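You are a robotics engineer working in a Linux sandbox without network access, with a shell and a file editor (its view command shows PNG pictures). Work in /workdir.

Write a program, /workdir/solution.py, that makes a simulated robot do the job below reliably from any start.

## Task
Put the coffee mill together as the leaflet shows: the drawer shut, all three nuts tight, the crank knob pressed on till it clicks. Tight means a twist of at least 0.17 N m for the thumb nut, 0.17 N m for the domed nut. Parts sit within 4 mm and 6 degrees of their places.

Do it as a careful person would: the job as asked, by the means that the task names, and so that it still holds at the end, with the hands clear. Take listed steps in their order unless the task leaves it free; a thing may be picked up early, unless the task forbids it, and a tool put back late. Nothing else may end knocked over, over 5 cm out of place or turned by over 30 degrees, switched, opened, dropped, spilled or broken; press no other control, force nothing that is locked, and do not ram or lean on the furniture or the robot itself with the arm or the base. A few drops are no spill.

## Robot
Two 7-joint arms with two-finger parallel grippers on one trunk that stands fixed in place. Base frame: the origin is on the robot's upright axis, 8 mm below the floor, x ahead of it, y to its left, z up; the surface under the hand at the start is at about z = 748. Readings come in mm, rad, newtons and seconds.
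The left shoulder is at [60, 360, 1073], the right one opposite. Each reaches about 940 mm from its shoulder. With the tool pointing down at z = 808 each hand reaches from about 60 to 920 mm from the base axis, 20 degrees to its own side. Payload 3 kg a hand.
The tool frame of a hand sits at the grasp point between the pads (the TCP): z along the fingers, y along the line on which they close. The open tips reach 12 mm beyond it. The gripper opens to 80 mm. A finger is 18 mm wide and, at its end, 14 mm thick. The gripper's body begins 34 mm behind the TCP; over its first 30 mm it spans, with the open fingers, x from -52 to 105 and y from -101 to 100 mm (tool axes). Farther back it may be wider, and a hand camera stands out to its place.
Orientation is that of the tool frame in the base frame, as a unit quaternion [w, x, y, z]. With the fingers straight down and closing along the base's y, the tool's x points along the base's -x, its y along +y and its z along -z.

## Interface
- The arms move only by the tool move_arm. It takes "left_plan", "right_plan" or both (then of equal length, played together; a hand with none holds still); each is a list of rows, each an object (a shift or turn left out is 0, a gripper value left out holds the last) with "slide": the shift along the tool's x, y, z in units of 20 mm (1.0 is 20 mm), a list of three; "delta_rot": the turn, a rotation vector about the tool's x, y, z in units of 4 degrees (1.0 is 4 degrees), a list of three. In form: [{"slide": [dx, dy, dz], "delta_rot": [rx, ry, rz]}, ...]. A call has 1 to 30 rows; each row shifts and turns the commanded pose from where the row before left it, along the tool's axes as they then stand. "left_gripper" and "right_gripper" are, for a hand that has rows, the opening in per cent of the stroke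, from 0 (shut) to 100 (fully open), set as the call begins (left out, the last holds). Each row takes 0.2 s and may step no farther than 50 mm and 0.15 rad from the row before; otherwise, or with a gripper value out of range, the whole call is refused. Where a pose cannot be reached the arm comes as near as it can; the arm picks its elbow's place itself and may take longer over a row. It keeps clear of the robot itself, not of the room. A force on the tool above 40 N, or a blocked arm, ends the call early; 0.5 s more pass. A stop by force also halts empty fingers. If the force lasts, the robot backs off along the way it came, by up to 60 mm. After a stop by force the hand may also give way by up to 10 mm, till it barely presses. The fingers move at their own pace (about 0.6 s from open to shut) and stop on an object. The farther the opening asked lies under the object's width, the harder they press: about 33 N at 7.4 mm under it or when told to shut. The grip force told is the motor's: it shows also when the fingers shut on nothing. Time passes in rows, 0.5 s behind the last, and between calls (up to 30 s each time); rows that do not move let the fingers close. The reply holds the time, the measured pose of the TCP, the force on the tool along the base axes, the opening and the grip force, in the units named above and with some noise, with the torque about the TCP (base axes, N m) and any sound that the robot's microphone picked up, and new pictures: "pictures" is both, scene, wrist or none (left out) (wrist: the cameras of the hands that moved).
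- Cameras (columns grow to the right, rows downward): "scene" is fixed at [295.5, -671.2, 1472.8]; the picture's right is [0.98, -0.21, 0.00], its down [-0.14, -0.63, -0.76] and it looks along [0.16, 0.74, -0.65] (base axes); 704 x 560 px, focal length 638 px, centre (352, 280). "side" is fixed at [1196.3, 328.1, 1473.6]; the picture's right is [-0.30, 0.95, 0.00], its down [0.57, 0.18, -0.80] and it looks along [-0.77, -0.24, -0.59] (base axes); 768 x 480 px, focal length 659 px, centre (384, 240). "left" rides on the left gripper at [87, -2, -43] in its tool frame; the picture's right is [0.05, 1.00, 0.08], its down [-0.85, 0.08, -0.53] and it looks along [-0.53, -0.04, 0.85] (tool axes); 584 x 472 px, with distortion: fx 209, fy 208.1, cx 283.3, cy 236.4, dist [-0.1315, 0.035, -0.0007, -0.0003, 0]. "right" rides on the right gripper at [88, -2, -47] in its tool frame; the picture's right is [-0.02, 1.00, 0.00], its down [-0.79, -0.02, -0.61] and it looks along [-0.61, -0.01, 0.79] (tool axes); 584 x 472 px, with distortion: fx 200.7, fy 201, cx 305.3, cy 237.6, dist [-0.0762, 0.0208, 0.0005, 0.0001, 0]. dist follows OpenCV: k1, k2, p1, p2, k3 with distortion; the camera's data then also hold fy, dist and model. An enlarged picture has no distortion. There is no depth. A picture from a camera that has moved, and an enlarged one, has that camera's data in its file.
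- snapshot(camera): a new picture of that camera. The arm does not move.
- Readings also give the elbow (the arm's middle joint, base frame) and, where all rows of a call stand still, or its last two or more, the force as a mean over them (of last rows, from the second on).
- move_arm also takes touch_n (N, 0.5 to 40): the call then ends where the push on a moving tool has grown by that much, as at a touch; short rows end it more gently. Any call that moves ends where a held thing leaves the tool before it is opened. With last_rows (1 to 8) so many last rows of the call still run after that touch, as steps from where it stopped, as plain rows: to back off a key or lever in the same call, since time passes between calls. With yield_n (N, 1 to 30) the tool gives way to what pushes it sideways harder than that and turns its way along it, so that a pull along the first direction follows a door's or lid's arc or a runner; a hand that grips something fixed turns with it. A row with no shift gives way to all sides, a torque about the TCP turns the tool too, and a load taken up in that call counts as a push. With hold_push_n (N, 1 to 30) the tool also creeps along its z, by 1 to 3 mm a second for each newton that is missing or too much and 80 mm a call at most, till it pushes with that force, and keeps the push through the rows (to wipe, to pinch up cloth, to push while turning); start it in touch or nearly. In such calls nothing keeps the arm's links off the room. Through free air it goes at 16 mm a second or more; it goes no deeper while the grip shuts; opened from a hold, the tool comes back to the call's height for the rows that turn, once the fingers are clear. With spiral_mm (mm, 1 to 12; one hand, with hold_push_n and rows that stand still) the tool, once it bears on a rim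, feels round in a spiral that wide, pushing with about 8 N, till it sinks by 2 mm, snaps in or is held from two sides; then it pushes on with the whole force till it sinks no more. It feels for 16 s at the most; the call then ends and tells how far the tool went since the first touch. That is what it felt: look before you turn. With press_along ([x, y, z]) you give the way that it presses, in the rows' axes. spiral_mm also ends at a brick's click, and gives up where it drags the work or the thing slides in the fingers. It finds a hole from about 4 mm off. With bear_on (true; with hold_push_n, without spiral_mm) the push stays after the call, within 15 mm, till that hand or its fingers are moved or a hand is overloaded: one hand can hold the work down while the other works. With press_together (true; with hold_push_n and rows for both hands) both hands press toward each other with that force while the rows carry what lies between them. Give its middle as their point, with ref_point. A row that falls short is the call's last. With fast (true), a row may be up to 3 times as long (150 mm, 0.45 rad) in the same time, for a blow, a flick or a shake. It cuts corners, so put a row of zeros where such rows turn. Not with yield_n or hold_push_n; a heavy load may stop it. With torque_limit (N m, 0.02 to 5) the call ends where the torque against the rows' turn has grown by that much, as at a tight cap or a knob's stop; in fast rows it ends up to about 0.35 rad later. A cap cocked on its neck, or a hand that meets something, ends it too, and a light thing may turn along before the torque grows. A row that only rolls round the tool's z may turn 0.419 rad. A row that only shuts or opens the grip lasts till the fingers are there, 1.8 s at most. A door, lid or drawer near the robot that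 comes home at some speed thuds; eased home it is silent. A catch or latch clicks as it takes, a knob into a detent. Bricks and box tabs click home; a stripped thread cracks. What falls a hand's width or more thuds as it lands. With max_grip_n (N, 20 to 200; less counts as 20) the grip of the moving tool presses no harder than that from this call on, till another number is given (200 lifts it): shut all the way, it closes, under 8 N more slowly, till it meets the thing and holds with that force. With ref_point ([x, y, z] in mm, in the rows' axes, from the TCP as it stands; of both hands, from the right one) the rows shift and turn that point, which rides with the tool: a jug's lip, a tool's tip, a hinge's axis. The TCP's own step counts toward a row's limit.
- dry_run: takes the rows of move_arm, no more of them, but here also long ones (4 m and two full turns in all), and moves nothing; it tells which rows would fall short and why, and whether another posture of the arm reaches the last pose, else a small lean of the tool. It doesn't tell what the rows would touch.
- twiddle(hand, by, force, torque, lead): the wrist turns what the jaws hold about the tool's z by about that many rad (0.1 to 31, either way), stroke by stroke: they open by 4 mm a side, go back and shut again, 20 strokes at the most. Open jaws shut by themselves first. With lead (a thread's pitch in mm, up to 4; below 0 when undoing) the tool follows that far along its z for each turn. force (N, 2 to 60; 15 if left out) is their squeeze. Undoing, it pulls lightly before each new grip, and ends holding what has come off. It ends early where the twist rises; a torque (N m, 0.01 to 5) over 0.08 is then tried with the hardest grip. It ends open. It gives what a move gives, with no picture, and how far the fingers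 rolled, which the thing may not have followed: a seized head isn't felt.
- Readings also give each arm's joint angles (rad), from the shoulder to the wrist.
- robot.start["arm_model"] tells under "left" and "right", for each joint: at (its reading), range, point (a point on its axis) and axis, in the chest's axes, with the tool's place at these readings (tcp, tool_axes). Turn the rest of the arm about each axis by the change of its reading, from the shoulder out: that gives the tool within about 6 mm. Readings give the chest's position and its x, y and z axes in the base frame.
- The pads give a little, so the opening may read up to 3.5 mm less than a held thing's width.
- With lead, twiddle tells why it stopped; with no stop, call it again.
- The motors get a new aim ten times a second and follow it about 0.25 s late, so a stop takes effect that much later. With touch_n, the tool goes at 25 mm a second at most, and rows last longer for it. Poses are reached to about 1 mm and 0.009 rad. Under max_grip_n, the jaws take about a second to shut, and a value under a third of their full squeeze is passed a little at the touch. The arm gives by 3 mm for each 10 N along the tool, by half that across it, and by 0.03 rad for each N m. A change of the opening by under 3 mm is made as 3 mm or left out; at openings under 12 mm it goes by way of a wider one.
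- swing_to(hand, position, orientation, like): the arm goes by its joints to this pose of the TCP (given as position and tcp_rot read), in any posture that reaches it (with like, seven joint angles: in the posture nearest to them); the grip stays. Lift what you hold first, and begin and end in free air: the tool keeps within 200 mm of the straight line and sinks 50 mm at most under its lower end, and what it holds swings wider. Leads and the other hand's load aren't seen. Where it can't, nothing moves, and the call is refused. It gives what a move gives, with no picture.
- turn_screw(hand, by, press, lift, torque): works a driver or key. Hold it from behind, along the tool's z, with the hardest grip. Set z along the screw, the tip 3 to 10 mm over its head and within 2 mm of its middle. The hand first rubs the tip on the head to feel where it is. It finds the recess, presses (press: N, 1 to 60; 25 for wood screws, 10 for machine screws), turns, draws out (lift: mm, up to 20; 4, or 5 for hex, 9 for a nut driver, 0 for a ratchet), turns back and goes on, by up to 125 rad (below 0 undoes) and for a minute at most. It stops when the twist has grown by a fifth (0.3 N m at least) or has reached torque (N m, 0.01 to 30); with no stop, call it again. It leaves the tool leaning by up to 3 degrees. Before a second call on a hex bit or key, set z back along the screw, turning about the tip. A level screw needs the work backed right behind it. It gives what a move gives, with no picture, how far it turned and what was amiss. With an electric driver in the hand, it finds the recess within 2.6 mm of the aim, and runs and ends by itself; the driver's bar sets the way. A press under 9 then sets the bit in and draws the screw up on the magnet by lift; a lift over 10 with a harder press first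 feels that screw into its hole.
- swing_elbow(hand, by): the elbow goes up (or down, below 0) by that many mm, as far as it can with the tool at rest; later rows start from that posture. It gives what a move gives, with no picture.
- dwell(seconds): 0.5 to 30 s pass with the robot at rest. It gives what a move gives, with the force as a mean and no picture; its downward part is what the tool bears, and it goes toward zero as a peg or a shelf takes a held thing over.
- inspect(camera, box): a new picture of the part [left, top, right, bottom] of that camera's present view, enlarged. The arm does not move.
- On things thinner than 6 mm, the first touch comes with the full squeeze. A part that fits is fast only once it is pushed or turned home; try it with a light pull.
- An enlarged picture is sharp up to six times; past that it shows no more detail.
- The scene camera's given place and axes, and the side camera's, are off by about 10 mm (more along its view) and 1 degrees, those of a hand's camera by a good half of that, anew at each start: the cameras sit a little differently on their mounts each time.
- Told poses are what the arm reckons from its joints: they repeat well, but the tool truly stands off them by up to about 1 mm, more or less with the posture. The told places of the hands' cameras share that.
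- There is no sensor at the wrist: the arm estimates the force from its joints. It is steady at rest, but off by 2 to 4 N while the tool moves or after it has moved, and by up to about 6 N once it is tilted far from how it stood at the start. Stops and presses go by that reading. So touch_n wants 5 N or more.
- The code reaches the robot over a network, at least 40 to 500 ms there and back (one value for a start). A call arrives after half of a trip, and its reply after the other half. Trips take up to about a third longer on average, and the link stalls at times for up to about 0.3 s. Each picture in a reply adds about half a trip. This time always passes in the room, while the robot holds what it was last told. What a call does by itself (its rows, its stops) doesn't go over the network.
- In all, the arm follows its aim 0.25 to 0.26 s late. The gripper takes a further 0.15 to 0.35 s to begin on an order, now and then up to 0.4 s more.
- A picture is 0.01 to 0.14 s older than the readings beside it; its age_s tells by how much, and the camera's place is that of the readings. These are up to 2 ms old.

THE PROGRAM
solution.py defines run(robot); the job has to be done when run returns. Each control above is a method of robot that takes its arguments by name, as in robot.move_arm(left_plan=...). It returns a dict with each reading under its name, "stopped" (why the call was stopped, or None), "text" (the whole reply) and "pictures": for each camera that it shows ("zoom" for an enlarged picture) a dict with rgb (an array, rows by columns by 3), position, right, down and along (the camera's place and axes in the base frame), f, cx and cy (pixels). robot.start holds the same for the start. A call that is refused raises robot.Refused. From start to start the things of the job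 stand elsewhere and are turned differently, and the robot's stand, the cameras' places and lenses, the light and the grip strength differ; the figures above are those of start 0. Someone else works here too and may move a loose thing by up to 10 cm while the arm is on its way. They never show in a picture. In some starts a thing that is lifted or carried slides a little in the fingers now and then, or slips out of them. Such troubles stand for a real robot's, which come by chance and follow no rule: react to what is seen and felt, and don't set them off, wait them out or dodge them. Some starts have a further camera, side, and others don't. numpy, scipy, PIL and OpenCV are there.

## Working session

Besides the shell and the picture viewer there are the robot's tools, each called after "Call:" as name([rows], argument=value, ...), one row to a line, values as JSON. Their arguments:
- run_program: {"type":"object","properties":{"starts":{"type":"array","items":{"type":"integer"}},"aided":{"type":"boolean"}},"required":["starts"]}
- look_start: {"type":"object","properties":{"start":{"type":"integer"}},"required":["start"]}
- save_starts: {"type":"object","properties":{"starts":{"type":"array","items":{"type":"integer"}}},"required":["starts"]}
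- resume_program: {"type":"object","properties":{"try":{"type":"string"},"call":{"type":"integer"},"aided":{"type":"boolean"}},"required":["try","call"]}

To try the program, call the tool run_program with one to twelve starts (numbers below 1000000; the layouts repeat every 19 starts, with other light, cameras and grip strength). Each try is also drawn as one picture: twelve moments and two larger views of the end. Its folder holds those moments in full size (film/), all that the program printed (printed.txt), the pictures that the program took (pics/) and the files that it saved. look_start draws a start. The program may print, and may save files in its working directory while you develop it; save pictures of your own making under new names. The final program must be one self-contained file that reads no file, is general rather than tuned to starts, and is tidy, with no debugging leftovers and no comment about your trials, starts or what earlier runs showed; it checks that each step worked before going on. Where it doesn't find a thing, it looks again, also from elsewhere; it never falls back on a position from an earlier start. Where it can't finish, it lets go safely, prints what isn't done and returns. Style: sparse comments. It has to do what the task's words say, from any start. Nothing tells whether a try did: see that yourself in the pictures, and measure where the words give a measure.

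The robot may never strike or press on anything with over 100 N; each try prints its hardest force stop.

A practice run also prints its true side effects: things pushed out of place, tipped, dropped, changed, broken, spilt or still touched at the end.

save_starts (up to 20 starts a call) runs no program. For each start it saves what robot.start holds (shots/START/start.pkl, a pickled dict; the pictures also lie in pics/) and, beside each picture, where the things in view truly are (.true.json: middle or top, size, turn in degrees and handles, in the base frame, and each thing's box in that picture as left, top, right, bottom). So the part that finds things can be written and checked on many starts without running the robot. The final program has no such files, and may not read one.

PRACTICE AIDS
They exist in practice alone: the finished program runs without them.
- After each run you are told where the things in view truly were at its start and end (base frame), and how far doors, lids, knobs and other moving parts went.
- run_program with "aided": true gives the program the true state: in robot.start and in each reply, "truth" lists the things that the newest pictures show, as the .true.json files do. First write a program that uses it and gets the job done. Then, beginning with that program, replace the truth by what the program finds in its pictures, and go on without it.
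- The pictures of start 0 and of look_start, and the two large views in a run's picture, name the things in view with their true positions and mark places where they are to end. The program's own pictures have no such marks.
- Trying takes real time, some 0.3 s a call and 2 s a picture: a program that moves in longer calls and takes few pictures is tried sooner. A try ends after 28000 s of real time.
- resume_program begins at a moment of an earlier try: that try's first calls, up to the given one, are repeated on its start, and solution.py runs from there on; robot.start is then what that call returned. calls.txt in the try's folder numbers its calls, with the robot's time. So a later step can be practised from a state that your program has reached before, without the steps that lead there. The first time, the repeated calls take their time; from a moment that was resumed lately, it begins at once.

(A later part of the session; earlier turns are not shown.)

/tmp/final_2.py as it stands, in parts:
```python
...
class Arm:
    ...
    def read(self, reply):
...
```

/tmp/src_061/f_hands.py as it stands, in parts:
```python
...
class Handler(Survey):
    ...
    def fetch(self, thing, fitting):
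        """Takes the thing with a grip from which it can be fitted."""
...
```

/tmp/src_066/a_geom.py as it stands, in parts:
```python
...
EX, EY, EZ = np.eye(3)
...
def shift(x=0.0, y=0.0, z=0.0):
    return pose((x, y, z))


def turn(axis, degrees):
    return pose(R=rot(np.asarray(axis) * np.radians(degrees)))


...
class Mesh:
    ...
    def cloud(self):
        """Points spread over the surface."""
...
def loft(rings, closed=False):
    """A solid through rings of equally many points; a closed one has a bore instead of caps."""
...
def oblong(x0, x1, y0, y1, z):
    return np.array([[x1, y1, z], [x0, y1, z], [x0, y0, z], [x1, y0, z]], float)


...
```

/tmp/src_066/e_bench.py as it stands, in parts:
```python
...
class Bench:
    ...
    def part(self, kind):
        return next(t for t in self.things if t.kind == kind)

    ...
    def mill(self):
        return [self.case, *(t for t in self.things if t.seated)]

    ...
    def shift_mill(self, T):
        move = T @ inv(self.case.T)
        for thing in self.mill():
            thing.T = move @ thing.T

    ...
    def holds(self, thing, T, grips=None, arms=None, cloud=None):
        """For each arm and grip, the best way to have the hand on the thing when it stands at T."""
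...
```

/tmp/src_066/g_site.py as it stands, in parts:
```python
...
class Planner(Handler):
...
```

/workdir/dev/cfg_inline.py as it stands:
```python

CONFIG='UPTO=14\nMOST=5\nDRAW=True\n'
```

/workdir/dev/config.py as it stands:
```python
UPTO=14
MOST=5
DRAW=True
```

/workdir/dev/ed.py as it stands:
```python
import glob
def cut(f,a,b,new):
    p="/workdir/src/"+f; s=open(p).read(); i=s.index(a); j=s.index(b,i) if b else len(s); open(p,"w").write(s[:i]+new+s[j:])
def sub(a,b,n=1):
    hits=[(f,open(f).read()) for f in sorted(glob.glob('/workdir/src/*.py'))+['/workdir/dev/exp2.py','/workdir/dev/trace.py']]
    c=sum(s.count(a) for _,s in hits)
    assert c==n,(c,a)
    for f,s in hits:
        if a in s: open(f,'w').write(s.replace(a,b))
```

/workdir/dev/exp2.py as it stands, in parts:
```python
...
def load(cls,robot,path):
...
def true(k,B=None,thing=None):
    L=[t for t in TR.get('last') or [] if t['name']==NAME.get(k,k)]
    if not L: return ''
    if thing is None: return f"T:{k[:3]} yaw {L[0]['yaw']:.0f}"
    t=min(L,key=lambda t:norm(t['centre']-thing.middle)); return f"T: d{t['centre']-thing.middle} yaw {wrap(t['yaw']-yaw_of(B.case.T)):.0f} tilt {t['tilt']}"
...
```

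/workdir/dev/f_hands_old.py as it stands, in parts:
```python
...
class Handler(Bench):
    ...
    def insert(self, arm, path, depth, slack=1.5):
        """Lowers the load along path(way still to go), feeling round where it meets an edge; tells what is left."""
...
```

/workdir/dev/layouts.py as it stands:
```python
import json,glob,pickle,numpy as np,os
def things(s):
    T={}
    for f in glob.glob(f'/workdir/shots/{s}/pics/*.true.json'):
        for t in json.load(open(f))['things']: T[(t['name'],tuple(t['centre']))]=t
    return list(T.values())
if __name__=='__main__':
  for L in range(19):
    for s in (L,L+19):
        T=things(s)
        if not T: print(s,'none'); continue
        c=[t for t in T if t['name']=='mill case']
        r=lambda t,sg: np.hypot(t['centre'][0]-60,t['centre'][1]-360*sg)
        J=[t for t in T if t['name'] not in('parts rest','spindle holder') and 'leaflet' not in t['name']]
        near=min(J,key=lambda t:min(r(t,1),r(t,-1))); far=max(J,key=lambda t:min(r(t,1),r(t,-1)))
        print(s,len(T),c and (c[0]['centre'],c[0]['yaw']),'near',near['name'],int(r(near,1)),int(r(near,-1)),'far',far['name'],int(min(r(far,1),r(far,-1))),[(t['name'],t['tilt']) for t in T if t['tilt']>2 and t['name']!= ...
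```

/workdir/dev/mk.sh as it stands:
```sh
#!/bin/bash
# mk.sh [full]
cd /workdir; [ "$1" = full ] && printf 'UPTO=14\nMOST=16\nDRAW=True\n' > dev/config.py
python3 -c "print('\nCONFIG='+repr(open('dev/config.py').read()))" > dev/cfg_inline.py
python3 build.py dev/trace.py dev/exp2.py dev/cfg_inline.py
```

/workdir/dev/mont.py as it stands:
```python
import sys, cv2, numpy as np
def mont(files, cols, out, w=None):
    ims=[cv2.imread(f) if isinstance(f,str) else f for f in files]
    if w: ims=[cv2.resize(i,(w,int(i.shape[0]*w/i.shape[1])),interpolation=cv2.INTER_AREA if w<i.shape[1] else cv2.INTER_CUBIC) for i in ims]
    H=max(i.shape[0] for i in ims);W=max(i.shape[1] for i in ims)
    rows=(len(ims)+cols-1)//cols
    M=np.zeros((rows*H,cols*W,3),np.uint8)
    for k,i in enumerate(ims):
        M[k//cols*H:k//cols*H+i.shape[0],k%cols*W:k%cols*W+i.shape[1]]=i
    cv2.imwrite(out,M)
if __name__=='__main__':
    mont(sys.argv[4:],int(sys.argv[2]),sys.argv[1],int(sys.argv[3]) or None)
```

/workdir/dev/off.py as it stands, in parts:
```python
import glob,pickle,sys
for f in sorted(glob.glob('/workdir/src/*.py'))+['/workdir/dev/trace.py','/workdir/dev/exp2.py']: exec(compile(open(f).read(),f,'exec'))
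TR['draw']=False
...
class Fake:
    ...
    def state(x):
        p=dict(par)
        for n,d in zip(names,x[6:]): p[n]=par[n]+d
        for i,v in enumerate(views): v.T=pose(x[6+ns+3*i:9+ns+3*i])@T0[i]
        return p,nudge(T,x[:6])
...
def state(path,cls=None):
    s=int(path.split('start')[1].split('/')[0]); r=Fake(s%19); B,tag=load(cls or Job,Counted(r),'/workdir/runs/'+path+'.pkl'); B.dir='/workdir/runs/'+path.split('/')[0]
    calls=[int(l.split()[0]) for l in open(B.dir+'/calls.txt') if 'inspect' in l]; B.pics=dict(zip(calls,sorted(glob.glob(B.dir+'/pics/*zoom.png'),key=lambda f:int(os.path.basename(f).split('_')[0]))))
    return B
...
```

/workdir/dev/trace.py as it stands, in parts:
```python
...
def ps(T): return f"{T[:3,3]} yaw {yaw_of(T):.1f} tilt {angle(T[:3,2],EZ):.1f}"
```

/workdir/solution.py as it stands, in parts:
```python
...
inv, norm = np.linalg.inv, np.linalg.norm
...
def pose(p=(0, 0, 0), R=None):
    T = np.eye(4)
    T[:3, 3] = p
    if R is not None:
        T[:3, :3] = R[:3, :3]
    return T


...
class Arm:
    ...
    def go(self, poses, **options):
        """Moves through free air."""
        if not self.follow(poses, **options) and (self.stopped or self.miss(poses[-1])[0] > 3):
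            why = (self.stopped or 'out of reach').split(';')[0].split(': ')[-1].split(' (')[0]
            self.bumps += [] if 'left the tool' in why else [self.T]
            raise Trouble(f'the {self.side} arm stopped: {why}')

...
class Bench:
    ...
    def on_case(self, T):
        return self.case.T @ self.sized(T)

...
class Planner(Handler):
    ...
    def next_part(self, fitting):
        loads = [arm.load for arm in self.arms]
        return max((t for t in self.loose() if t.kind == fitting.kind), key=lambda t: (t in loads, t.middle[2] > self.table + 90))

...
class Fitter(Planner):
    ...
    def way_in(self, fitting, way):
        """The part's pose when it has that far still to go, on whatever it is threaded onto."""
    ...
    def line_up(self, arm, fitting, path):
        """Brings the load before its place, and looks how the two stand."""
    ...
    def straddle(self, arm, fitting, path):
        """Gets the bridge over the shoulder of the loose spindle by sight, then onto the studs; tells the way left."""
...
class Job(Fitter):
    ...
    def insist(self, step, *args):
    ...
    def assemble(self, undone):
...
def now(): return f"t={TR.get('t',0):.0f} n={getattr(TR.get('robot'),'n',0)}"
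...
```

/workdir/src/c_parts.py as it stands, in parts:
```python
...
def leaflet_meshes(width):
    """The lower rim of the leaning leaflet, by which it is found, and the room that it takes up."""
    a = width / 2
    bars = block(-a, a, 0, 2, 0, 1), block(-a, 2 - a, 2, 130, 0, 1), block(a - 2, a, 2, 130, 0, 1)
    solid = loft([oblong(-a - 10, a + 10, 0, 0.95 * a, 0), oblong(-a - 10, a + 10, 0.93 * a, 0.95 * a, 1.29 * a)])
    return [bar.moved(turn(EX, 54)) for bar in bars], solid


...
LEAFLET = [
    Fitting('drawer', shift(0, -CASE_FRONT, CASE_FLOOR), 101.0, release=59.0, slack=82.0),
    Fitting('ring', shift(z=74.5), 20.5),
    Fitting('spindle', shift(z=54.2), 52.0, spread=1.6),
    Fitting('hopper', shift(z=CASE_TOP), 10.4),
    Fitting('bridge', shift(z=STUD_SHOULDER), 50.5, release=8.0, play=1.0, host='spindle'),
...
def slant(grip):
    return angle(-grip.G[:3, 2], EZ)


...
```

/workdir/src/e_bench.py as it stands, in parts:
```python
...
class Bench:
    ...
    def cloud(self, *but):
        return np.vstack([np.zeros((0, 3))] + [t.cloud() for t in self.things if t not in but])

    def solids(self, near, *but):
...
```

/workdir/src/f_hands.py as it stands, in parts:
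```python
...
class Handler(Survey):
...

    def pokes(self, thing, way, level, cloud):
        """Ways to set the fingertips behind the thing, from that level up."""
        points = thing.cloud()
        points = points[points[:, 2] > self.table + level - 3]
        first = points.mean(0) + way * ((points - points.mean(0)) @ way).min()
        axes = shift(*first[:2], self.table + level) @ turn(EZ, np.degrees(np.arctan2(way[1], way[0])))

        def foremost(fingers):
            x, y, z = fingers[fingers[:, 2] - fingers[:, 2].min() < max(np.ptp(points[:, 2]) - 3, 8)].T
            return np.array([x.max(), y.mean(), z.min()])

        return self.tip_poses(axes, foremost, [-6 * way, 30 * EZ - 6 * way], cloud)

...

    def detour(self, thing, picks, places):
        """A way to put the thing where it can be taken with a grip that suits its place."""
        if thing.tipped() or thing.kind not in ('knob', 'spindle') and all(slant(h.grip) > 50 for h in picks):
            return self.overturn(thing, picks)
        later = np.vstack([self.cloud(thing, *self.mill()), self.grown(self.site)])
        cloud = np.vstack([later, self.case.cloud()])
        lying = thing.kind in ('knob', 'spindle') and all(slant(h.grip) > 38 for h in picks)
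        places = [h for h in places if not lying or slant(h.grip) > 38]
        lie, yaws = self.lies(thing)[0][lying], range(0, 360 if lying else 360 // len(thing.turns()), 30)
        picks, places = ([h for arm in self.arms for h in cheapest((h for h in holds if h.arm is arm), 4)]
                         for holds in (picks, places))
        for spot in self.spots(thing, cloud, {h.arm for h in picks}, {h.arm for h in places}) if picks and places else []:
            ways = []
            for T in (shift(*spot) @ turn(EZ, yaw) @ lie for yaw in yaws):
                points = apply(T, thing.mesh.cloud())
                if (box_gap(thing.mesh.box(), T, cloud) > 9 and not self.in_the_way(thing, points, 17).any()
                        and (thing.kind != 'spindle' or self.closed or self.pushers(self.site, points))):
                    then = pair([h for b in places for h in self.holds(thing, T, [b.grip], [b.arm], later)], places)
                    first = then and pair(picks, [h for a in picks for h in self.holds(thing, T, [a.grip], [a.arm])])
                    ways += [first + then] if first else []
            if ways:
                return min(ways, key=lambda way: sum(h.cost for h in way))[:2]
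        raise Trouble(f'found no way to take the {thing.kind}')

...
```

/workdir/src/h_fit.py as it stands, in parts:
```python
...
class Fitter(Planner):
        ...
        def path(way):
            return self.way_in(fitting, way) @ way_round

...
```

View /workdir/v/a.png

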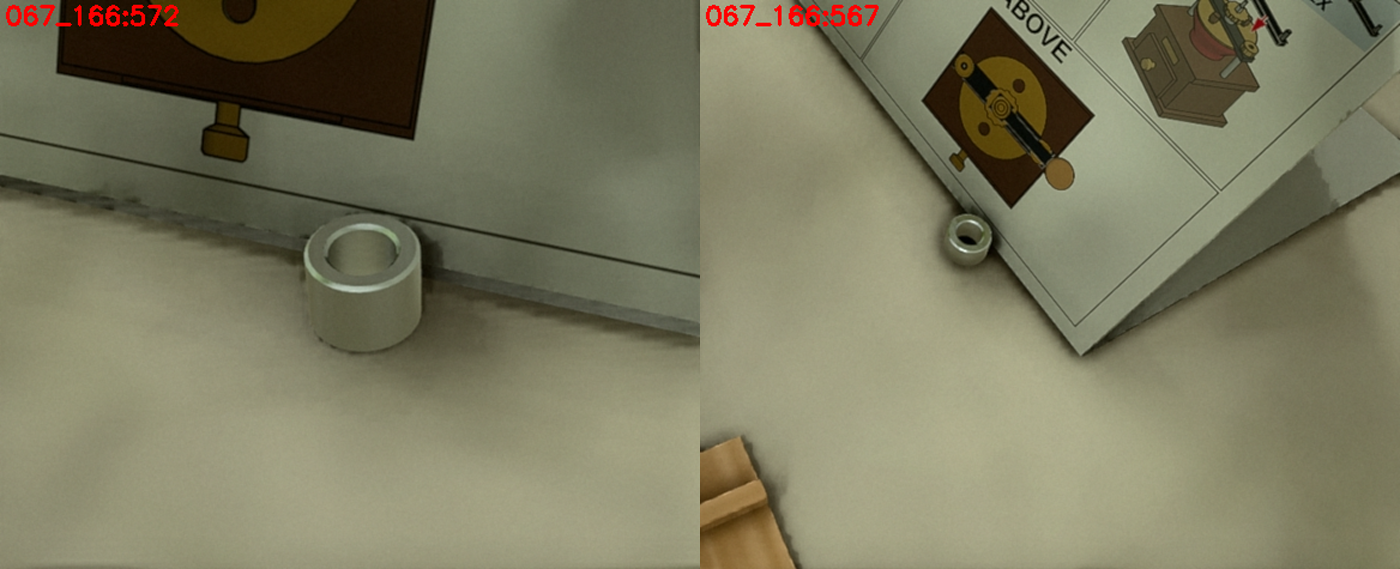

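```bash
cd /workdir && sed -n 70,82p src/c_parts.py; diff /tmp/src_066/f_hands.py src/f_hands.py | head -120; for f in a_geom b_vision c_parts d_arm e_bench e_survey g_site i_job; do diff -q /tmp/src_066/$f.py src/$f.py; done; python3 - <<'E'
import re
s=open('/tmp/final_2.py').read()
a=s.index('    def pokes('); b=s.index('    def detour(')
print(s[a:b])
E
```

```text
    }


def leaflet_meshes(width):
    """The lower rim of the leaning leaflet, by which it is found, and the room that it takes up."""
    a = width / 2
    bars = block(-a, a, 0, 2, 0, 1), block(-a, 2 - a, 2, 130, 0, 1), block(a - 2, a, 2, 130, 0, 1)
    solid = loft([oblong(-a - 10, a + 10, 0, 0.95 * a, 0), oblong(-a - 10, a + 10, 0.93 * a, 0.95 * a, 1.29 * a)])
    return [bar.moved(turn(EX, 54)) for bar in bars], solid


ROUND = 24
TURNS = {'case': 1, 'drawer': 1, 'spindle': 4, 'bridge': 2, 'lid': 1, 'setting ring': 4, 'crank': 1,
201,206c201,202
<     def pokes(self, thing, way, level, cloud):
<         """Ways to set the shut fingertips, from that level up, behind the thing: (arm, the tool's pose), the best first."""
<         points = thing.cloud()
<         points = points[points[:, 2] > self.table + level - 3]
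<         first = points.mean(0) + way * ((points - points.mean(0)) @ way).min()
<         axes = shift(*first[:2], self.table + level) @ turn(EZ, np.degrees(np.arctan2(way[1], way[0])))
---
>     def tip_poses(self, axes, tip_of, backs, cloud):
>         """Ways to bring a point of the shut fingertips to the origin of the axes: (arm, the tool's pose), the best first."""
211,213c207
<                 x, y, z = apply(tool, fingers).T
<                 low = z - z.min() < max(np.ptp(points[:, 2]) - 3, 8)
<                 T = axes @ shift(-x[low].max(), -y[low].mean(), -z.min()) @ tool
---
>                 T = axes @ pose(-tip_of(apply(tool, fingers))) @ tool
216c210,230
<                 if self.passes(arm, [pose(d) @ T for d in (0 * way, -6 * way, 30 * EZ - 6 * way)], cloud))
---
>                 if self.passes(arm, [T, *(pose(d) @ T for d in backs)], cloud))
> 
>     def pokes(self, thing, way, level, cloud):
>         """Ways to set the fingertips behind the thing, from that level up."""
>         points = thing.cloud()
>         points = points[points[:, 2] > self.table + level - 3]
>         first = points.mean(0) + way * ((points - points.mean(0)) @ way).min()
>         axes = shift(*first[:2], self.table + level) @ turn(EZ, np.degrees(np.arctan2(way[1], way[0])))
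> 
>         def foremost(fingers):
>             x, y, z = fingers[fingers[:, 2] - fingers[:, 2].min() < max(np.ptp(points[:, 2]) - 3, 8)].T
>             return np.array([x.max(), y.mean(), z.min()])
> 
>         return self.tip_poses(axes, foremost, [-6 * way, 30 * EZ - 6 * way], cloud)
> 
>     def dabs(self, thing, cloud):
>         """Ways to set the fingertips on top of the thing."""
>         def lowest(points):
>             return points[points[:, 2] < points[:, 2].min() + 1.5].mean(0)
> 
>         return self.tip_poses(pose(-lowest(-thing.cloud()), self.case.T), lowest, [30 * EZ], cloud)
221c235
<     def push(self, thing, arm, T, course):
---
>     def push(self, thing, arm, T, course, on_top=False):
223,227c237,246
<         print('push', thing.kind, arm.side, ps(thing.T), 'tool', ps(T @ DOWN), course[-1], now())  #DEV
<         back = -6 * unit(course[0] * [1, 1, 0])
<         tools = [pose(d) @ T for d in (back + 30 * EZ, back, *course)]
<         self.travel(arm, tools[0], 0)
<         if not arm.follow([P for A, B in zip(tools, tools[1:]) for P in between(A, B, 4)], touch_n=20 if thing is self.case else 10):
---
>         print('push', on_top, thing.kind, arm.side, ps(thing.T), 'tool', ps(T @ DOWN), course[-1], now())  #DEV
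>         back = 0 * EZ if on_top else -6 * unit(course[0] * [1, 1, 0])
>         self.travel(arm, pose(back + 30 * EZ) @ T, 0)
>         if on_top:
>             arm.move(shift(z=5) @ T, 5)
>             arm.touch(shift(z=-6) @ T, 6)
>             print('  dab', (arm.T - T)[:3, 3], arm.force)  #DEV
>             T = shift(z=-1.5) @ arm.T
>         tools, force = [arm.aim, *(pose(d) @ T for d in (back, *course))], 20 if on_top or thing is self.case else 10
>         if not arm.follow([P for A, B in zip(tools, tools[1:]) for P in between(A, B, 4)], touch_n=force):
228a248
>         print('  pushed by', (arm.T - T)[:3, 3], arm.force)  #DEV
250a271,284
>     def shoves(self, thing, way, pokes, cloud):
>         """How far the thing can be moved that way, as (cost, the openness there, arm, the tool's pose, course)."""
>         points, tree = thing.cloud()[::5, :2], cKDTree(cloud[cloud[:, 2] < self.table + 100, :2])
>         for d in np.outer(range(20, 161, 20), way):
>             gap = tree.query(points + d[:2])[0].mean()
>             if (gap < min(tree.query(points)[0].mean() - 1.5, thing.size / 2)
>                     or cv2.pointPolygonTest(self.ground, (thing.middle + d)[:2], True) < -20):
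>                 return
>             pokes = [(arm, T) for arm, T in pokes if self.passes(arm, [pose(d) @ T], cloud)]
>             if not pokes:
>                 return
>             (arm, T), openness = pokes[0], min(self.openness(thing.middle + d, cloud), 7)
>             yield abs(norm(d) - 60) / 10 + arm.strain(T) - min(gap, 50) / 2 - 8 * openness, openness, arm, T, [d]
> 
252c286
<         """Pushes a thing to a place with at least that much openness; tells whether there was a way."""
---
>         """Pushes a thing, or else drags it, to a place with at least that much openness; tells whether there was a way."""
254c288
<         points, tree, moves = thing.cloud()[::5, :2], cKDTree(cloud[cloud[:, 2] < self.table + 100, :2]), []
---
>         dabs, moves = list(islice(self.dabs(thing, cloud), 20)), []
256,267c290,292
<             pokes = islice(self.pokes(thing, way, level, cloud), 20)
<             for d in np.outer(range(20, 161, 20), way):
<                 gap = tree.query(points + d[:2])[0].mean()
<                 if (gap < min(tree.query(points)[0].mean() - 1.5, thing.size / 2)
<                         or cv2.pointPolygonTest(self.ground, (thing.middle + d)[:2], True) < -20):
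<                     break
<                 pokes = [(arm, T) for arm, T in pokes if self.passes(arm, [pose(d) @ T], cloud)]
<                 if not pokes:
<                     break
<                 (arm, T), openness = pokes[0], min(self.openness(thing.middle + d, cloud), 7)
<                 if openness >= least:
<                     moves.append((abs(norm(d) - 60) / 10 + arm.strain(T) - min(gap, 50) / 2 - 8 * openness, arm, T, [d]))
---
>             for on_top, pokes in enumerate((islice(self.pokes(thing, way, level, cloud), 20), dabs)):
>                 moves += [(cost + 25 * on_top, *move, on_top) for cost, openness, *move in self.shoves(thing, way, pokes, cloud)
>                           if openness >= least]
Files /tmp/src_066/c_parts.py and src/c_parts.py differ
    def pokes(self, thing, way, level, cloud):
        """Ways to set the shut fingertips, from that level up, behind the thing: (arm, the tool's pose), the best first."""
        points = thing.cloud()
        points = points[points[:, 2] > self.table + level - 3]
        first = points.mean(0) + way * ((points - points.mean(0)) @ way).min()
        axes = shift(*first[:2], self.table + level) @ turn(EZ, np.degrees(np.arctan2(way[1], way[0])))
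        fingers, options = np.vstack([block(*box).V for box in hand_boxes(0)[:10]]), []
        for lean in np.vstack([0 * EX, circle(0.25, 0, 8), circle(0.5, 0, 12), circle(0.75, 0, 16)]):
            for yaw in range(0, 360, 30):
                tool = tool_pose((0, 0, 0), yaw, lean)
                x, y, z = apply(tool, fingers).T
                low = z - z.min() < max(np.ptp(points[:, 2]) - 3, 8)
                T = axes @ shift(-x[low].max(), -y[low].mean(), -z.min()) @ tool
                options += [(arm.strain(T) + 6 * (yaw % 90 > 0) + 8 * abs(T[2, 1]), arm, T) for arm in self.arms]
        return ((arm, T) for _, arm, T in sorted(options, key=lambda option: option[0])
                if self.passes(arm, [pose(d) @ T for d in (0 * way, -6 * way, 30 * EZ - 6 * way)], cloud))

    def passes(self, arm, tools, cloud):
        return all(arm.strain(T) < np.inf and self.room(arm, T, 0, cloud) > 2 and self.comes_down(arm, T, 0, cloud) for T in tools)

    def push(self, thing, arm, T, course):
        """Moves the fingertips from T, where they meet the thing, by the shifts of the course."""
        back = -6 * unit(course[0] * [1, 1, 0])
        tools = [pose(d) @ T for d in (back + 30 * EZ, back, *course)]
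        self.travel(arm, tools[0], 0)
        if not arm.follow([P for A, B in zip(tools, tools[1:]) for P in between(A, B, 4)], touch_n=20 if thing is self.case else 10):
            arm.bumps.append(arm.T)
        move = shift(*(arm.T - T)[:2, 3])
        for moved in self.mill() if thing is self.case else [thing]:
            moved.T = move @ moved.T
        arm.go([pose(back / 2 + z * EZ) @ arm.aim for z in range(0, 41, 8)])
        self.find_again(thing)

    def topple(self, thing):
        """Pushes over a thing that stands on an edge; tells whether a hand could get at it."""
        height, cloud = thing.cloud()[:, 2].max() - self.table, self.cloud(thing)
        way = unit((0.1 * thing.T[:3, 1] - thing.T[:3, 2]) * [1, 1, 0])
        course = [ahead * way + 0.1 * height * EZ for ahead in (0.5 * height, min(1.5 * height, 55))]
        for arm, T in self.pokes(thing, way, height - 7, cloud):
            if self.passes(arm, [pose(d) @ T for d in course], cloud):
                self.push(thing, arm, T, course)
                return True
        return False

    def openness(self, p, cloud):
        """In how many ways an upright hand can stand over p."""
        tools = [tool_pose((*p[:2], self.table + 15), yaw) for yaw in range(0, 360, 30)]
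        return sum(arm.strain(T) < 8 and self.room(arm, T, 45, cloud[::3]) > 4 for T in tools for arm in self.arms)

    def shove(self, thing, least):
        """Pushes a thing to a place with at least that much openness; tells whether there was a way."""
        cloud, level = self.cloud(thing), np.clip(thing.middle[2] - self.table - 4, 2, 8)
        points, tree, moves = thing.cloud()[::5, :2], cKDTree(cloud[cloud[:, 2] < self.table + 100, :2]), []
        for way in circle(1, 0, 16) @ self.case.T[:3, :3].T:
            pokes = islice(self.pokes(thing, way, level, cloud), 20)
            for d in np.outer(range(20, 161, 20), way):
                gap = tree.query(points + d[:2])[0].mean()
                if (gap < min(tree.query(points)[0].mean() - 1.5, thing.size / 2)
                        or cv2.pointPolygonTest(self.ground, (thing.middle + d)[:2], True) < -20):
                    break
                pokes = [(arm, T) for arm, T in pokes if self.passes(arm, [pose(d) @ T], cloud)]
                if not pokes:
                    break
                (arm, T), openness = pokes[0], min(self.openness(thing.middle + d, cloud), 7)
                if openness >= least:
                    moves.append((abs(norm(d) - 60) / 10 + arm.strain(T) - min(gap, 50) / 2 - 8 * openness, arm, T, [d]))
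        if moves:
            self.push(thing, *min(moves, key=lambda move: move[0])[1:])
        return bool(moves)
```

```bash
cd /workdir && diff /tmp/src_066/c_parts.py src/c_parts.py; cp src/f_hands.py /tmp/f_hands_drag.py; cp /tmp/src_066/f_hands.py src/f_hands.py
cat > /tmp/e.py <<'E'
import sys; sys.path.insert(0,'/workdir/dev')
from ed import *
sub("""    solid = loft([oblong(-a - 10, a + 10, 0, 0.95 * a, 0), oblong(-a - 10, a + 10, 0.93 * a, 0.95 * a, 1.29 * a)])
""","""    solid = loft([oblong(-a - 10, a + 10, y, 0.95 * a, z) for y, z in ((6, 0), (6, 8), (0.93 * a, 1.29 * a))])
""",1)
E
python3 /tmp/e.py
cat > /tmp/d3.py <<'E'
exec(open('/workdir/dev/off.py').read())
import builtins
class Sim(Rehearsal):
    dislodge=Planner.dislodge
    def push(s,t,arm,T,course):
        s.log.append((t.kind[:4],*course[-1][:2].round().astype(int).tolist()))
        for m in s.mill() if t is s.case else [t]: m.T=shift(*course[-1][:2])@m.T
B=state('061_start147/state_845'); B.shift_mill(shift(615,106,B.table)@turn(EZ,-81)); s=B.part('sleeve'); L=B.part('leaflet')
L.mesh=leaflet_meshes(380)[1]
s.T=shift(821,24,B.table); s.seated=False
print([(h.arm.side[0],round(slant(h.grip)),round(h.cost)) for h in B.holds(s,s.T,cloud=B.cloud(s,*B.mill()))])
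S=Sim(B); S.log=[]; t=S.part('sleeve'); t0=time.time()
try: S.fetch(t,LEAFLET[9]); r='ok'
except Trouble as e: r=str(e)
print(r,S.log,time.time()-t0)
E
python3 /tmp/d3.py | uniq -c
```

```text
3c3
< # ---------------------------------------------------------------- the mill (nominal mm; each start has its own scale)
---
> # ---------------------------------------------------------------- the mill (nominal mm; its scale is measured)
      1 []
      8   rehearsal: found no way to get at the sleeve
      1 found no way to get at the sleeve [] 12.213253259658813
```

```bash
cd /workdir && cat > /tmp/d2.py <<'E'
exec(open('/workdir/dev/off.py').read())
B=state('061_start147/state_845'); B.shift_mill(shift(615,106,B.table)@turn(EZ,-81)); s=B.part('sleeve'); L=B.part('leaflet')
s.T=shift(821,24,B.table); s.seated=False
a=190
for toe in (0,4,6,8,10,12):
  for dz in (0,-5.5):
    L.mesh=loft([oblong(-a - 10, a + 10, y, 0.95 * a, z) for y, z in ((toe, 0), (toe, toe*1.38+.1), (0.93 * a, 1.29 * a))])
    c=L.cloud()+dz*EZ
    print(toe,dz,[(h.arm.side[0],round(slant(h.grip)),round(h.cost)) for h in B.holds(s,s.T,cloud=np.vstack([c,B.cloud(s,L,*B.mill())]))])
E
python3 /tmp/d2.py; grep -i -h leaf runs/067_start166/*.txt | head -5; ls runs/067_start166; python3 - <<'E'
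import json,glob
for s in (14,33):
  for f in glob.glob(f'/workdir/shots/{s}/pics/*.true.json')[:1]+glob.glob(f'/workdir/shots/{s}/*.true.json')[:1]:
    d=json.load(open(f)); 
    for t in (d if isinstance(d,list) else d.get('things',[])):
        if 'leaf' in t['name']: print(s,t)
E
grep -h "^leaflet" runs/061_start147/log.txt
```

```text
0 0 []
0 -5.5 [('l', 36, 11), ('r', 36, 12)]
4 0 []
4 -5.5 [('l', 36, 11), ('r', 36, 13)]
6 0 []
6 -5.5 []
8 0 []
8 -5.5 [('l', 36, 12), ('r', 36, 13)]
10 0 [('l', 36, 14), ('r', 36, 16)]
10 -5.5 [('l', 36, 12), ('r', 36, 13)]
12 0 [('l', 36, 10), ('r', 36, 12)]
12 -5.5 [('l', 36, 10), ('r', 36, 11)]
calls.txt
film
film.png
pics
printed.txt
solution.py
leaflet 0.58 [900.43 171.05 859.49]
```

```bash
cd /workdir && cat > /tmp/d2.py <<'E'
exec(open('/workdir/dev/off.py').read())
import layouts
for s in range(150,162):
    f=sorted(glob.glob(f'/workdir/runs/066_start{s}/state_*.pkl'),key=lambda f:int(f.split('_')[-1][:-4]))[0]
    S=pickle.load(open(f,'rb'))
    for k,m,T,se in S['things']:
        if k=='leaflet': print(s,ps(T),round(T[2,3]-S['table'],1),m[0][:,0].max()-10,[ {k:t[k] for k in t if k!='box'} for t in layouts.things(s%19) if 'leaf' in t['name']][:1])
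E
python3 /tmp/d2.py
```

```text
150 [734.21 -34.27 752.09] yaw -100.8 tilt 0.0 3.3 206.5 []
151 [ 793.47 -117.76  745.26] yaw -106.8 tilt 0.0 3.3 201.0 []
152 [731.87 177.77 748.92] yaw -69.6 tilt 0.0 2.6 195.5 []
153 [849.57 190.96 747.17] yaw -81.5 tilt 0.0 3.5 206.5 []
154 [717.1  273.44 737.73] yaw -79.9 tilt 0.0 4.5 217.5 []
155 [716.46 311.37 739.78] yaw -77.0 tilt 0.0 6.5 212.0 []
156 [769.97 316.82 753.37] yaw -87.2 tilt 0.0 4.0 201.0 []
157 [831.7   16.3  740.75] yaw -95.6 tilt 0.0 7.3 212.0 []
158 [801.65 243.34 737.48] yaw -77.4 tilt 0.0 3.5 212.0 []
159 [770.36   7.9  739.2 ] yaw -96.7 tilt 0.0 4.0 195.5 []
160 [811.79 213.38 734.68] yaw -82.3 tilt 0.0 1.7 190.0 []
161 [798.1   40.58 755.23] yaw -98.1 tilt 0.0 5.0 217.5 []
```

```bash
cd /workdir && cat > /tmp/e.py <<'E'
import sys; sys.path.insert(0,'/workdir/dev')
from ed import *
sub("""    solid = loft([oblong(-a - 10, a + 10, y, 0.95 * a, z) for y, z in ((6, 0), (6, 8), (0.93 * a, 1.29 * a))])
""","""    solid = loft([oblong(-a - 10, a + 10, 0, 0.95 * a, 0), oblong(-a - 10, a + 10, 0.93 * a, 0.95 * a, 1.29 * a)])
""",1)
sub("""        return np.vstack([np.zeros((0, 3))] + [t.cloud() for t in self.things if t not in but])
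""","""        \"\"\"Points on all other things, save on the leaflet's foot, which a fingertip may brush.\"\"\"
        clouds = [(t.cloud(), t.kind != 'leaflet') for t in self.things if t not in but]
        return np.vstack([np.zeros((0, 3))] + [points[whole | (points[:, 2] > self.table + 17)] for points, whole in clouds])
""",1)
E
python3 /tmp/e.py; python3 /tmp/d3.py | uniq -c; diff /tmp/src_066/f_hands.py src/f_hands.py && echo same
```

```text
      1 [('l', 36, 8), ('r', 36, 10)]
      7   rehearsal: found no way to get at the sleeve
      1 ok [('case', -168, -27)] 18.374242067337036
same
```

```bash
cd /workdir && cat > dev/steps.py <<'E'
B.insist(B.make_room)
B.assemble(LEAFLET[:4])
fitting=LEAFLET[4]; thing=B.next_part(fitting); rng=np.random.default_rng(int(B.table*100))
def trial(k):
    hold=B.fetch(thing,fitting)
    arm, way_round = hold.arm, pose(R=inv(B.on_case(fitting.seat)) @ hold.T)
    path=lambda way: B.way_in(fitting, way) @ way_round
    B.line_up(arm,fitting,path)
    d=rng.normal(0,0.45,2)*(k>0); sp=B.part('spindle'); sp.T=shift(*d)@sp.T
    t0=now(); left=B.straddle(arm,fitting,path)
    print('TRIAL',k,d,round(left,1),t0,now())
    arm.go([path(way) @ inv(arm.hold) for way in np.arange(left + 3, fitting.depth*B.scale + 16, 3)])
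for k in range(5): B.insist(trial,k)
B.assemble(LEAFLET[4:5]); print('DONE',now())
E
printf 'UPTO=5\nMOST=12\nDRAW=False\nEXEC=1\n' > dev/config.py; dev/mk.sh; python3 -c "import ast;ast.parse(open('solution.py').read())"
```

```text
2733 lines
```

Call:
run_program(starts=[165,168,169,171])

```text
start 165: the program ran to its end; ended at 906 s after 498 calls; force stops 0; side effects: none; picture: runs/069_start165/film.png
truly, at the start (base frame, mm): 
truly, at the end (base frame, mm): mill case middle [717.0, 259.0, 823.0], turned -178.0 degrees; grounds drawer middle [716.0, 280.0, 777.0], turned -178.0 degrees; burr ring middle [717.0, 259.0, 832.0], turned 46.0 degrees; burr spindle middle [717.0, 259.0, 865.0], turned 3.0 degrees; bean hopper middle [717.0, 259.0, 860.0], turned 16.0 degrees; bridge bar middle [827.0, 114.0, 746.0], turned -69.0 degrees; half lid middle [566.0, -191.0, 754.0], turned -2.0 degrees; half lid middle [784.0, -35.0, 754.0], turned 159.0 degrees; spacer sleeve middle [513.0, 214.0, 749.0], turned -106.0 degrees; setting ring middle [531.0, 436.0, 746.0], turned -157.0 degrees; crank arm middle [506.0, -50.0, 755.0], turned -23.0 degrees; thumb nut middle [632.0, 226.0, 749.0], turned -80.0 degrees; thumb nut middle [453.0, -149.0, 749.0], turned -169.0 degrees; domed nut middle [427.0, 92.0, 752.0], turned -38.0 degrees; crank knob middle [479.0, 150.0, 756.0], turned -63.0 degrees; parts rest middle [765.0, 103.0, 749.0], turned -68.0 degrees

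start 168: the program ran to its end; ended at 935 s after 496 calls; force stops 0; side effects: none; picture: runs/069_start168/film.png
truly, at the start (base frame, mm): mill case middle [620.0, 184.0, 817.0], turned -76.0 degrees; grounds drawer middle [474.0, 303.0, 758.0], turned -95.0 degrees; burr ring middle [684.0, 497.0, 751.0], turned 104.0 degrees; burr spindle middle [495.0, 168.0, 805.0], turned 82.0 degrees; bean hopper middle [549.0, 481.0, 759.0], turned 118.0 degrees; bridge bar middle [672.0, -37.0, 752.0], turned -50.0 degrees; half lid middle [512.0, -148.0, 747.0], turned -166.0 degrees; half lid middle [615.0, -210.0, 747.0], turned -12.0 degrees; spacer sleeve middle [618.0, 299.0, 741.0], turned 168.0 degrees; setting ring middle [788.0, -116.0, 739.0], turned 152.0 degrees; crank arm middle [473.0, 20.0, 747.0], turned 96.0 degrees; thumb nut middle [522.0, 28.0, 741.0], turned -145.0 degrees; thumb nut middle [405.0, 191.0, 741.0], turned 177.0 degrees; domed nut middle [499.0, 79.0, 744.0], turned -121.0 degrees; crank knob middle [659.0, 76.0, 749.0], turned 12.0 degrees; parts rest middle [660.0, -43.0, 742.0], turned -55.0 degrees
truly, at the end (base frame, mm): mill case middle [562.0, 182.0, 817.0], turned -121.0 degrees; grounds drawer middle [544.0, 193.0, 770.0], turned -121.0 degrees; burr ring middle [563.0, 182.0, 826.0], turned 58.0 degrees; burr spindle middle [562.0, 182.0, 860.0], turned 148.0 degrees; bean hopper middle [563.0, 183.0, 855.0], turned 129.0 degrees; bridge bar middle [562.0, 182.0, 883.0], turned -122.0 degrees; half lid middle [512.0, -148.0, 747.0], turned -166.0 degrees; half lid middle [615.0, -210.0, 747.0], turned -12.0 degrees; spacer sleeve middle [618.0, 299.0, 741.0], turned 168.0 degrees; setting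 ring middle [788.0, -116.0, 739.0], turned 152.0 degrees; crank arm middle [473.0, 20.0, 747.0], turned 96.0 degrees; thumb nut middle [522.0, 28.0, 741.0], turned -145.0 degrees; thumb nut middle [405.0, 191.0, 741.0], turned 177.0 degrees; domed nut middle [707.0, -164.0, 744.0], turned -104.0 degrees; crank knob middle [661.0, 69.0, 749.0], turned -51.0 degrees; spindle holder middle [618.0, 374.0, 746.0], turned 122.0 degrees

start 169: the program ran to its end; ended at 676 s after 413 calls; force stops 0; side effects: none; picture: runs/069_start169/film.png
truly, at the start (base frame, mm): mill case middle [483.0, 63.0, 832.0], turned -108.0 degrees; grounds drawer middle [479.0, 256.0, 772.0], turned 148.0 degrees; burr ring middle [595.0, 352.0, 765.0], turned 69.0 degrees; burr spindle middle [768.0, 278.0, 821.0], turned -161.0 degrees; bean hopper middle [457.0, 473.0, 773.0], turned -130.0 degrees; bridge bar middle [597.0, -126.0, 766.0], turned 76.0 degrees; half lid middle [531.0, -330.0, 761.0], turned 162.0 degrees; half lid middle [316.0, -184.0, 761.0], turned -15.0 degrees; spacer sleeve middle [350.0, 165.0, 755.0], turned -166.0 degrees; setting ring middle [397.0, -91.0, 752.0], turned 116.0 degrees; crank arm middle [654.0, 12.0, 761.0], turned -104.0 degrees; thumb nut middle [459.0, -239.0, 755.0], turned 61.0 degrees; thumb nut middle [419.0, -195.0, 755.0], turned -80.0 degrees; domed nut middle [682.0, -153.0, 758.0], turned 21.0 degrees; crank knob middle [356.0, -275.0, 763.0], turned 115.0 degrees; spindle holder middle [644.0, 266.0, 760.0], turned -134.0 degrees
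truly, at the end (base frame, mm): mill case middle [483.0, 62.0, 832.0], turned -152.0 degrees; grounds drawer middle [473.0, 82.0, 784.0], turned -152.0 degrees; burr ring middle [483.0, 62.0, 842.0], turned 5.0 degrees; burr spindle middle [484.0, 62.0, 877.0], turned -152.0 degrees; bean hopper middle [484.0, 62.0, 871.0], turned -150.0 degrees; bridge bar middle [483.0, 62.0, 900.0], turned 28.0 degrees; half lid middle [531.0, -330.0, 761.0], turned 162.0 degrees; half lid middle [316.0, -184.0, 761.0], turned -15.0 degrees; spacer sleeve middle [350.0, 165.0, 755.0], turned -166.0 degrees; setting ring middle [397.0, -91.0, 752.0], turned 116.0 degrees; crank arm middle [654.0, 12.0, 761.0], turned -104.0 degrees; thumb nut middle [459.0, -239.0, 755.0], turned 61.0 degrees; thumb nut middle [419.0, -195.0, 755.0], turned -80.0 degrees; domed nut middle [682.0, -153.0, 758.0], turned 21.0 degrees; crank knob middle [356.0, -275.0, 763.0], turned 115.0 degrees; parts rest middle [557.0, -132.0, 755.0], turned -114.0 degrees

start 171: the program ran to its end; ended at 1071 s after 539 calls; force stops 0; side effects: none; picture: runs/069_start171/film.png
truly, at the start (base frame, mm): mill case middle [518.0, 129.0, 829.0], turned -87.0 degrees; grounds drawer middle [349.0, 480.0, 771.0], turned 56.0 degrees; burr ring middle [494.0, 494.0, 764.0], turned -21.0 degrees; burr spindle middle [474.0, 357.0, 818.0], turned 75.0 degrees; bean hopper middle [331.0, 234.0, 771.0], turned -78.0 degrees; bridge bar middle [586.0, -109.0, 765.0], turned -116.0 degrees; half lid middle [371.0, -138.0, 760.0], turned -104.0 degrees; half lid middle [730.0, -178.0, 760.0], turned -74.0 degrees; spacer sleeve middle [336.0, -11.0, 754.0], turned 142.0 degrees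; setting ring middle [647.0, 134.0, 752.0], turned -1.0 degrees; crank arm middle [301.0, 41.0, 760.0], turned -98.0 degrees; thumb nut middle [667.0, 73.0, 754.0], turned 68.0 degrees; thumb nut middle [616.0, -193.0, 754.0], turned 39.0 degrees; domed nut middle [666.0, -218.0, 757.0], turned 74.0 degrees; crank knob middle [476.0, -273.0, 762.0], turned -137.0 degrees; parts rest middle [563.0, -98.0, 754.0], turned -116.0 degrees
truly, at the end (base frame, mm): mill case middle [536.0, 128.0, 829.0], turned -73.0 degrees; grounds drawer middle [515.0, 122.0, 783.0], turned -73.0 degrees; burr ring middle [536.0, 127.0, 838.0], turned -31.0 degrees; burr spindle middle [536.0, 128.0, 872.0], turned 17.0 degrees; bean hopper middle [536.0, 127.0, 867.0], turned -89.0 degrees; bridge bar middle [536.0, 127.0, 895.0], turned -73.0 degrees; half lid middle [371.0, -138.0, 760.0], turned -104.0 degrees; half lid middle [730.0, -178.0, 760.0], turned -74.0 degrees; spacer sleeve middle [336.0, -11.0, 754.0], turned 142.0 degrees; setting ring middle [587.0, 436.0, 752.0], turned 30.0 degrees; crank arm middle [301.0, 41.0, 760.0], turned -98.0 degrees; thumb nut middle [667.0, 73.0, 754.0], turned 68.0 degrees; thumb nut middle [616.0, -193.0, 754.0], turned 39.0 degrees; domed nut middle [666.0, -218.0, 757.0], turned 74.0 degrees; crank knob middle [476.0, -273.0, 762.0], turned -137.0 degrees; spindle holder middle [489.0, 286.0, 759.0], turned -61.0 degrees
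```

```bash
cd /workdir && for s in 165 168 169 171; do echo "=== $s"; grep -E "TRIAL|TROUBLE|trying again|in hole|DONE|FAILED" runs/069_start$s/log.txt | cut -c1-130; done
```

```text
=== 165
the drawer did not go in; trying again
!! TROUBLE t=273 n=158 fit_part>mount>put_on 
the drawer did not go in; trying again
!! TROUBLE t=334 n=195 fit_part>mount>put_on 
the drawer did not go in; trying again
!! TROUBLE t=394 n=232 fit_part>mount>put_on 
the left arm stopped: the held thing left the tool; trying again
!! TROUBLE t=484 n=284 fit_part>mount>put_on>line_up>travel>fly>cross>go 
found no way to get at the bridge; trying again
!! TROUBLE t=672 n=391 trial>fetch>get_at 
found no way to get at the bridge; trying again
!! TROUBLE t=710 n=408 trial>fetch>get_at 
found no way to get at the bridge; trying again
!! TROUBLE t=735 n=421 trial>fetch>get_at 
found no way to get at the bridge; trying again
!! TROUBLE t=760 n=434 trial>fetch>get_at 
found no way to get at the bridge; trying again
!! TROUBLE t=799 n=451 trial>fetch>get_at 
found no way to get at the bridge; trying again
!! TROUBLE t=840 n=468 trial>fetch>get_at 
found no way to get at the bridge; trying again
!! TROUBLE t=880 n=485 trial>fetch>get_at 
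found no way to get at the bridge; trying again
!! TROUBLE t=906 n=498 trial>fetch>get_at 
FAILED t=906 n=498    ~~~~~~~~~~~^^^^^^^
=== 168
the left arm stopped: out of reach; trying again
!! TROUBLE t=386 n=191 fit_part 
TRIAL 0 [-0. -0.] 3.7 t=655 n=343 t=676 n=352
  in hole [-0.28  0.22 -0.  ] [ 0.62  0.71 -2.38] 0
TRIAL 1 [-0.25 -0.04] 5.6 t=687 n=360 t=718 n=375
  in hole [ 0.32  0.1  -0.  ] [-0.07  1.05 -2.25] 0
  in hole [ 0.35  0.24 -0.  ] [-1.29  1.04 -1.95] 0.5
  in hole [ 0.48  0.33 -0.  ] [-0.62  1.15 -2.35] -0.5
TRIAL 2 [-0.91 -0.52] 5.3 t=729 n=383 t=786 n=413
  in hole [ 1.3  0.4 -0. ] [-0.8   1.67 -2.63] 0
  in hole [ 1.12  0.29 -0.01] [-1.52  1.09 -2.92] 0.5
  in hole [-0.52  0.12 -0.  ] [ 1.05  0.7  -3.23] -0.5
TRIAL 3 [-0.05  0.53] 4.2 t=797 n=421 t=854 n=451
TRIAL 4 [ 0.49 -0.56] 5.9 t=864 n=459 t=885 n=467
  in hole [-0.98 -0.42  0.02] [ 1.28 -0.01 -3.2 ] 0
DONE t=934 n=496
=== 169
TRIAL 0 [ 0. -0.] 4.9 t=437 n=263 t=454 n=271
  in hole [-1.45  0.64  0.  ] [ 1.45  1.6  -3.34] 0
TRIAL 1 [-0.55 -0.72] 4.3 t=464 n=279 t=493 n=296
TRIAL 2 [0.1  0.53] 4.7 t=502 n=304 t=523 n=314
  in hole [-0.01 -0.38 -0.  ] [ 0.13  0.3  -3.15] 0
  in hole [-0.39 -0.53 -0.  ] [ 1.49 -0.1  -3.64] 0.5
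  in hole [ 0.12 -0.48 -0.  ] [ 0.61  0.08 -3.05] -0.5
TRIAL 3 [-0.68  0.36] 4.7 t=532 n=322 t=582 n=352
TRIAL 4 [-0.68 -0.27] 4.8 t=591 n=360 t=605 n=365
  in hole [ 0.33 -0.19  0.  ] [-0.09 -0.29 -2.6 ] 0
  in hole [ 0.19 -0.11  0.  ] [ 0.62 -0.24 -2.6 ] 0.5
  in hole [ 0.23 -0.06  0.  ] [-0.    0.23 -2.3 ] -0.5
  in hole [ 0.03 -0.09  0.  ] [ 0.46 -0.   -2.4 ] 0
DONE t=676 n=413
=== 171
  in hole [ 1.24 -0.21  0.  ] [-0.86 -1.   -2.1 ] 0
  in hole [ 1.42 -0.49  0.  ] [-1.09 -0.72 -1.79] 0.5
  in hole [ 1.74 -0.56  0.  ] [-0.48 -1.16 -1.69] -0.5
  in hole [ 1.57 -0.47  0.01] [-0.75 -1.22 -1.39] 0
  in hole [ 1.79 -0.7   0.01] [-1.56 -1.26 -1.9 ] 0.9
  in hole [ 1.5  -0.47  0.01] [-0.67 -0.61 -1.99] -0.9
  in hole [ 1.69 -0.49  0.01] [-1.36 -0.43 -1.39] 0
  in hole [ 1.52 -0.48  0.01] [-0.69 -0.67 -1.39] 0.5
  in hole [ 1.24 -0.37 -0.  ] [-0.87 -0.92 -1.79] -0.5
  in hole [ 1.66 -0.3   0.  ] [-1.47 -1.17 -1.2 ] 0
  in hole [ 1.58 -0.41  0.02] [-0.88 -1.02 -1.61] 0.9
  in hole [ 1.26 -0.44  0.  ] [-0.44 -0.29 -1.89] -0.9
TRIAL 0 [-0. -0.] 21.3 t=613 n=297 t=786 n=391
  in hole [0.4  0.33 0.  ] [-0.24 -0.48 -1.63] 0
  in hole [ 0.96 -0.42  0.02] [-0.04 -1.11 -1.94] 0.5
  in hole [-0.46 -0.01 -0.  ] [ 1.45 -0.78 -1.32] -0.5
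TRIAL 1 [0.28 0.26] 6.0 t=797 n=399 t=857 n=428
  in hole [ 0.03 -0.23  0.  ] [-0.12 -0.23 -3.67] 0
TRIAL 2 [-0.15  0.29] 5.3 t=868 n=436 t=897 n=448
TRIAL 3 [ 0.3  -0.21] 4.8 t=909 n=456 t=935 n=467
  in hole [-0.09  0.54 -0.  ] [ 0.88  0.36 -3.18] 0
  in hole [-0.43  0.62 -0.01] [ 0.92 -0.2  -2.98] 0.5
  in hole [-0.23  0.86 -0.01] [ 0.7   0.29 -3.88] -0.5
TRIAL 4 [0.63 0.34] 4.5 t=946 n=475 t=1011 n=506
  in hole [-0.03 -0.28  0.  ] [ 0.09 -0.27 -2.57] 0
DONE t=1070 n=539
```

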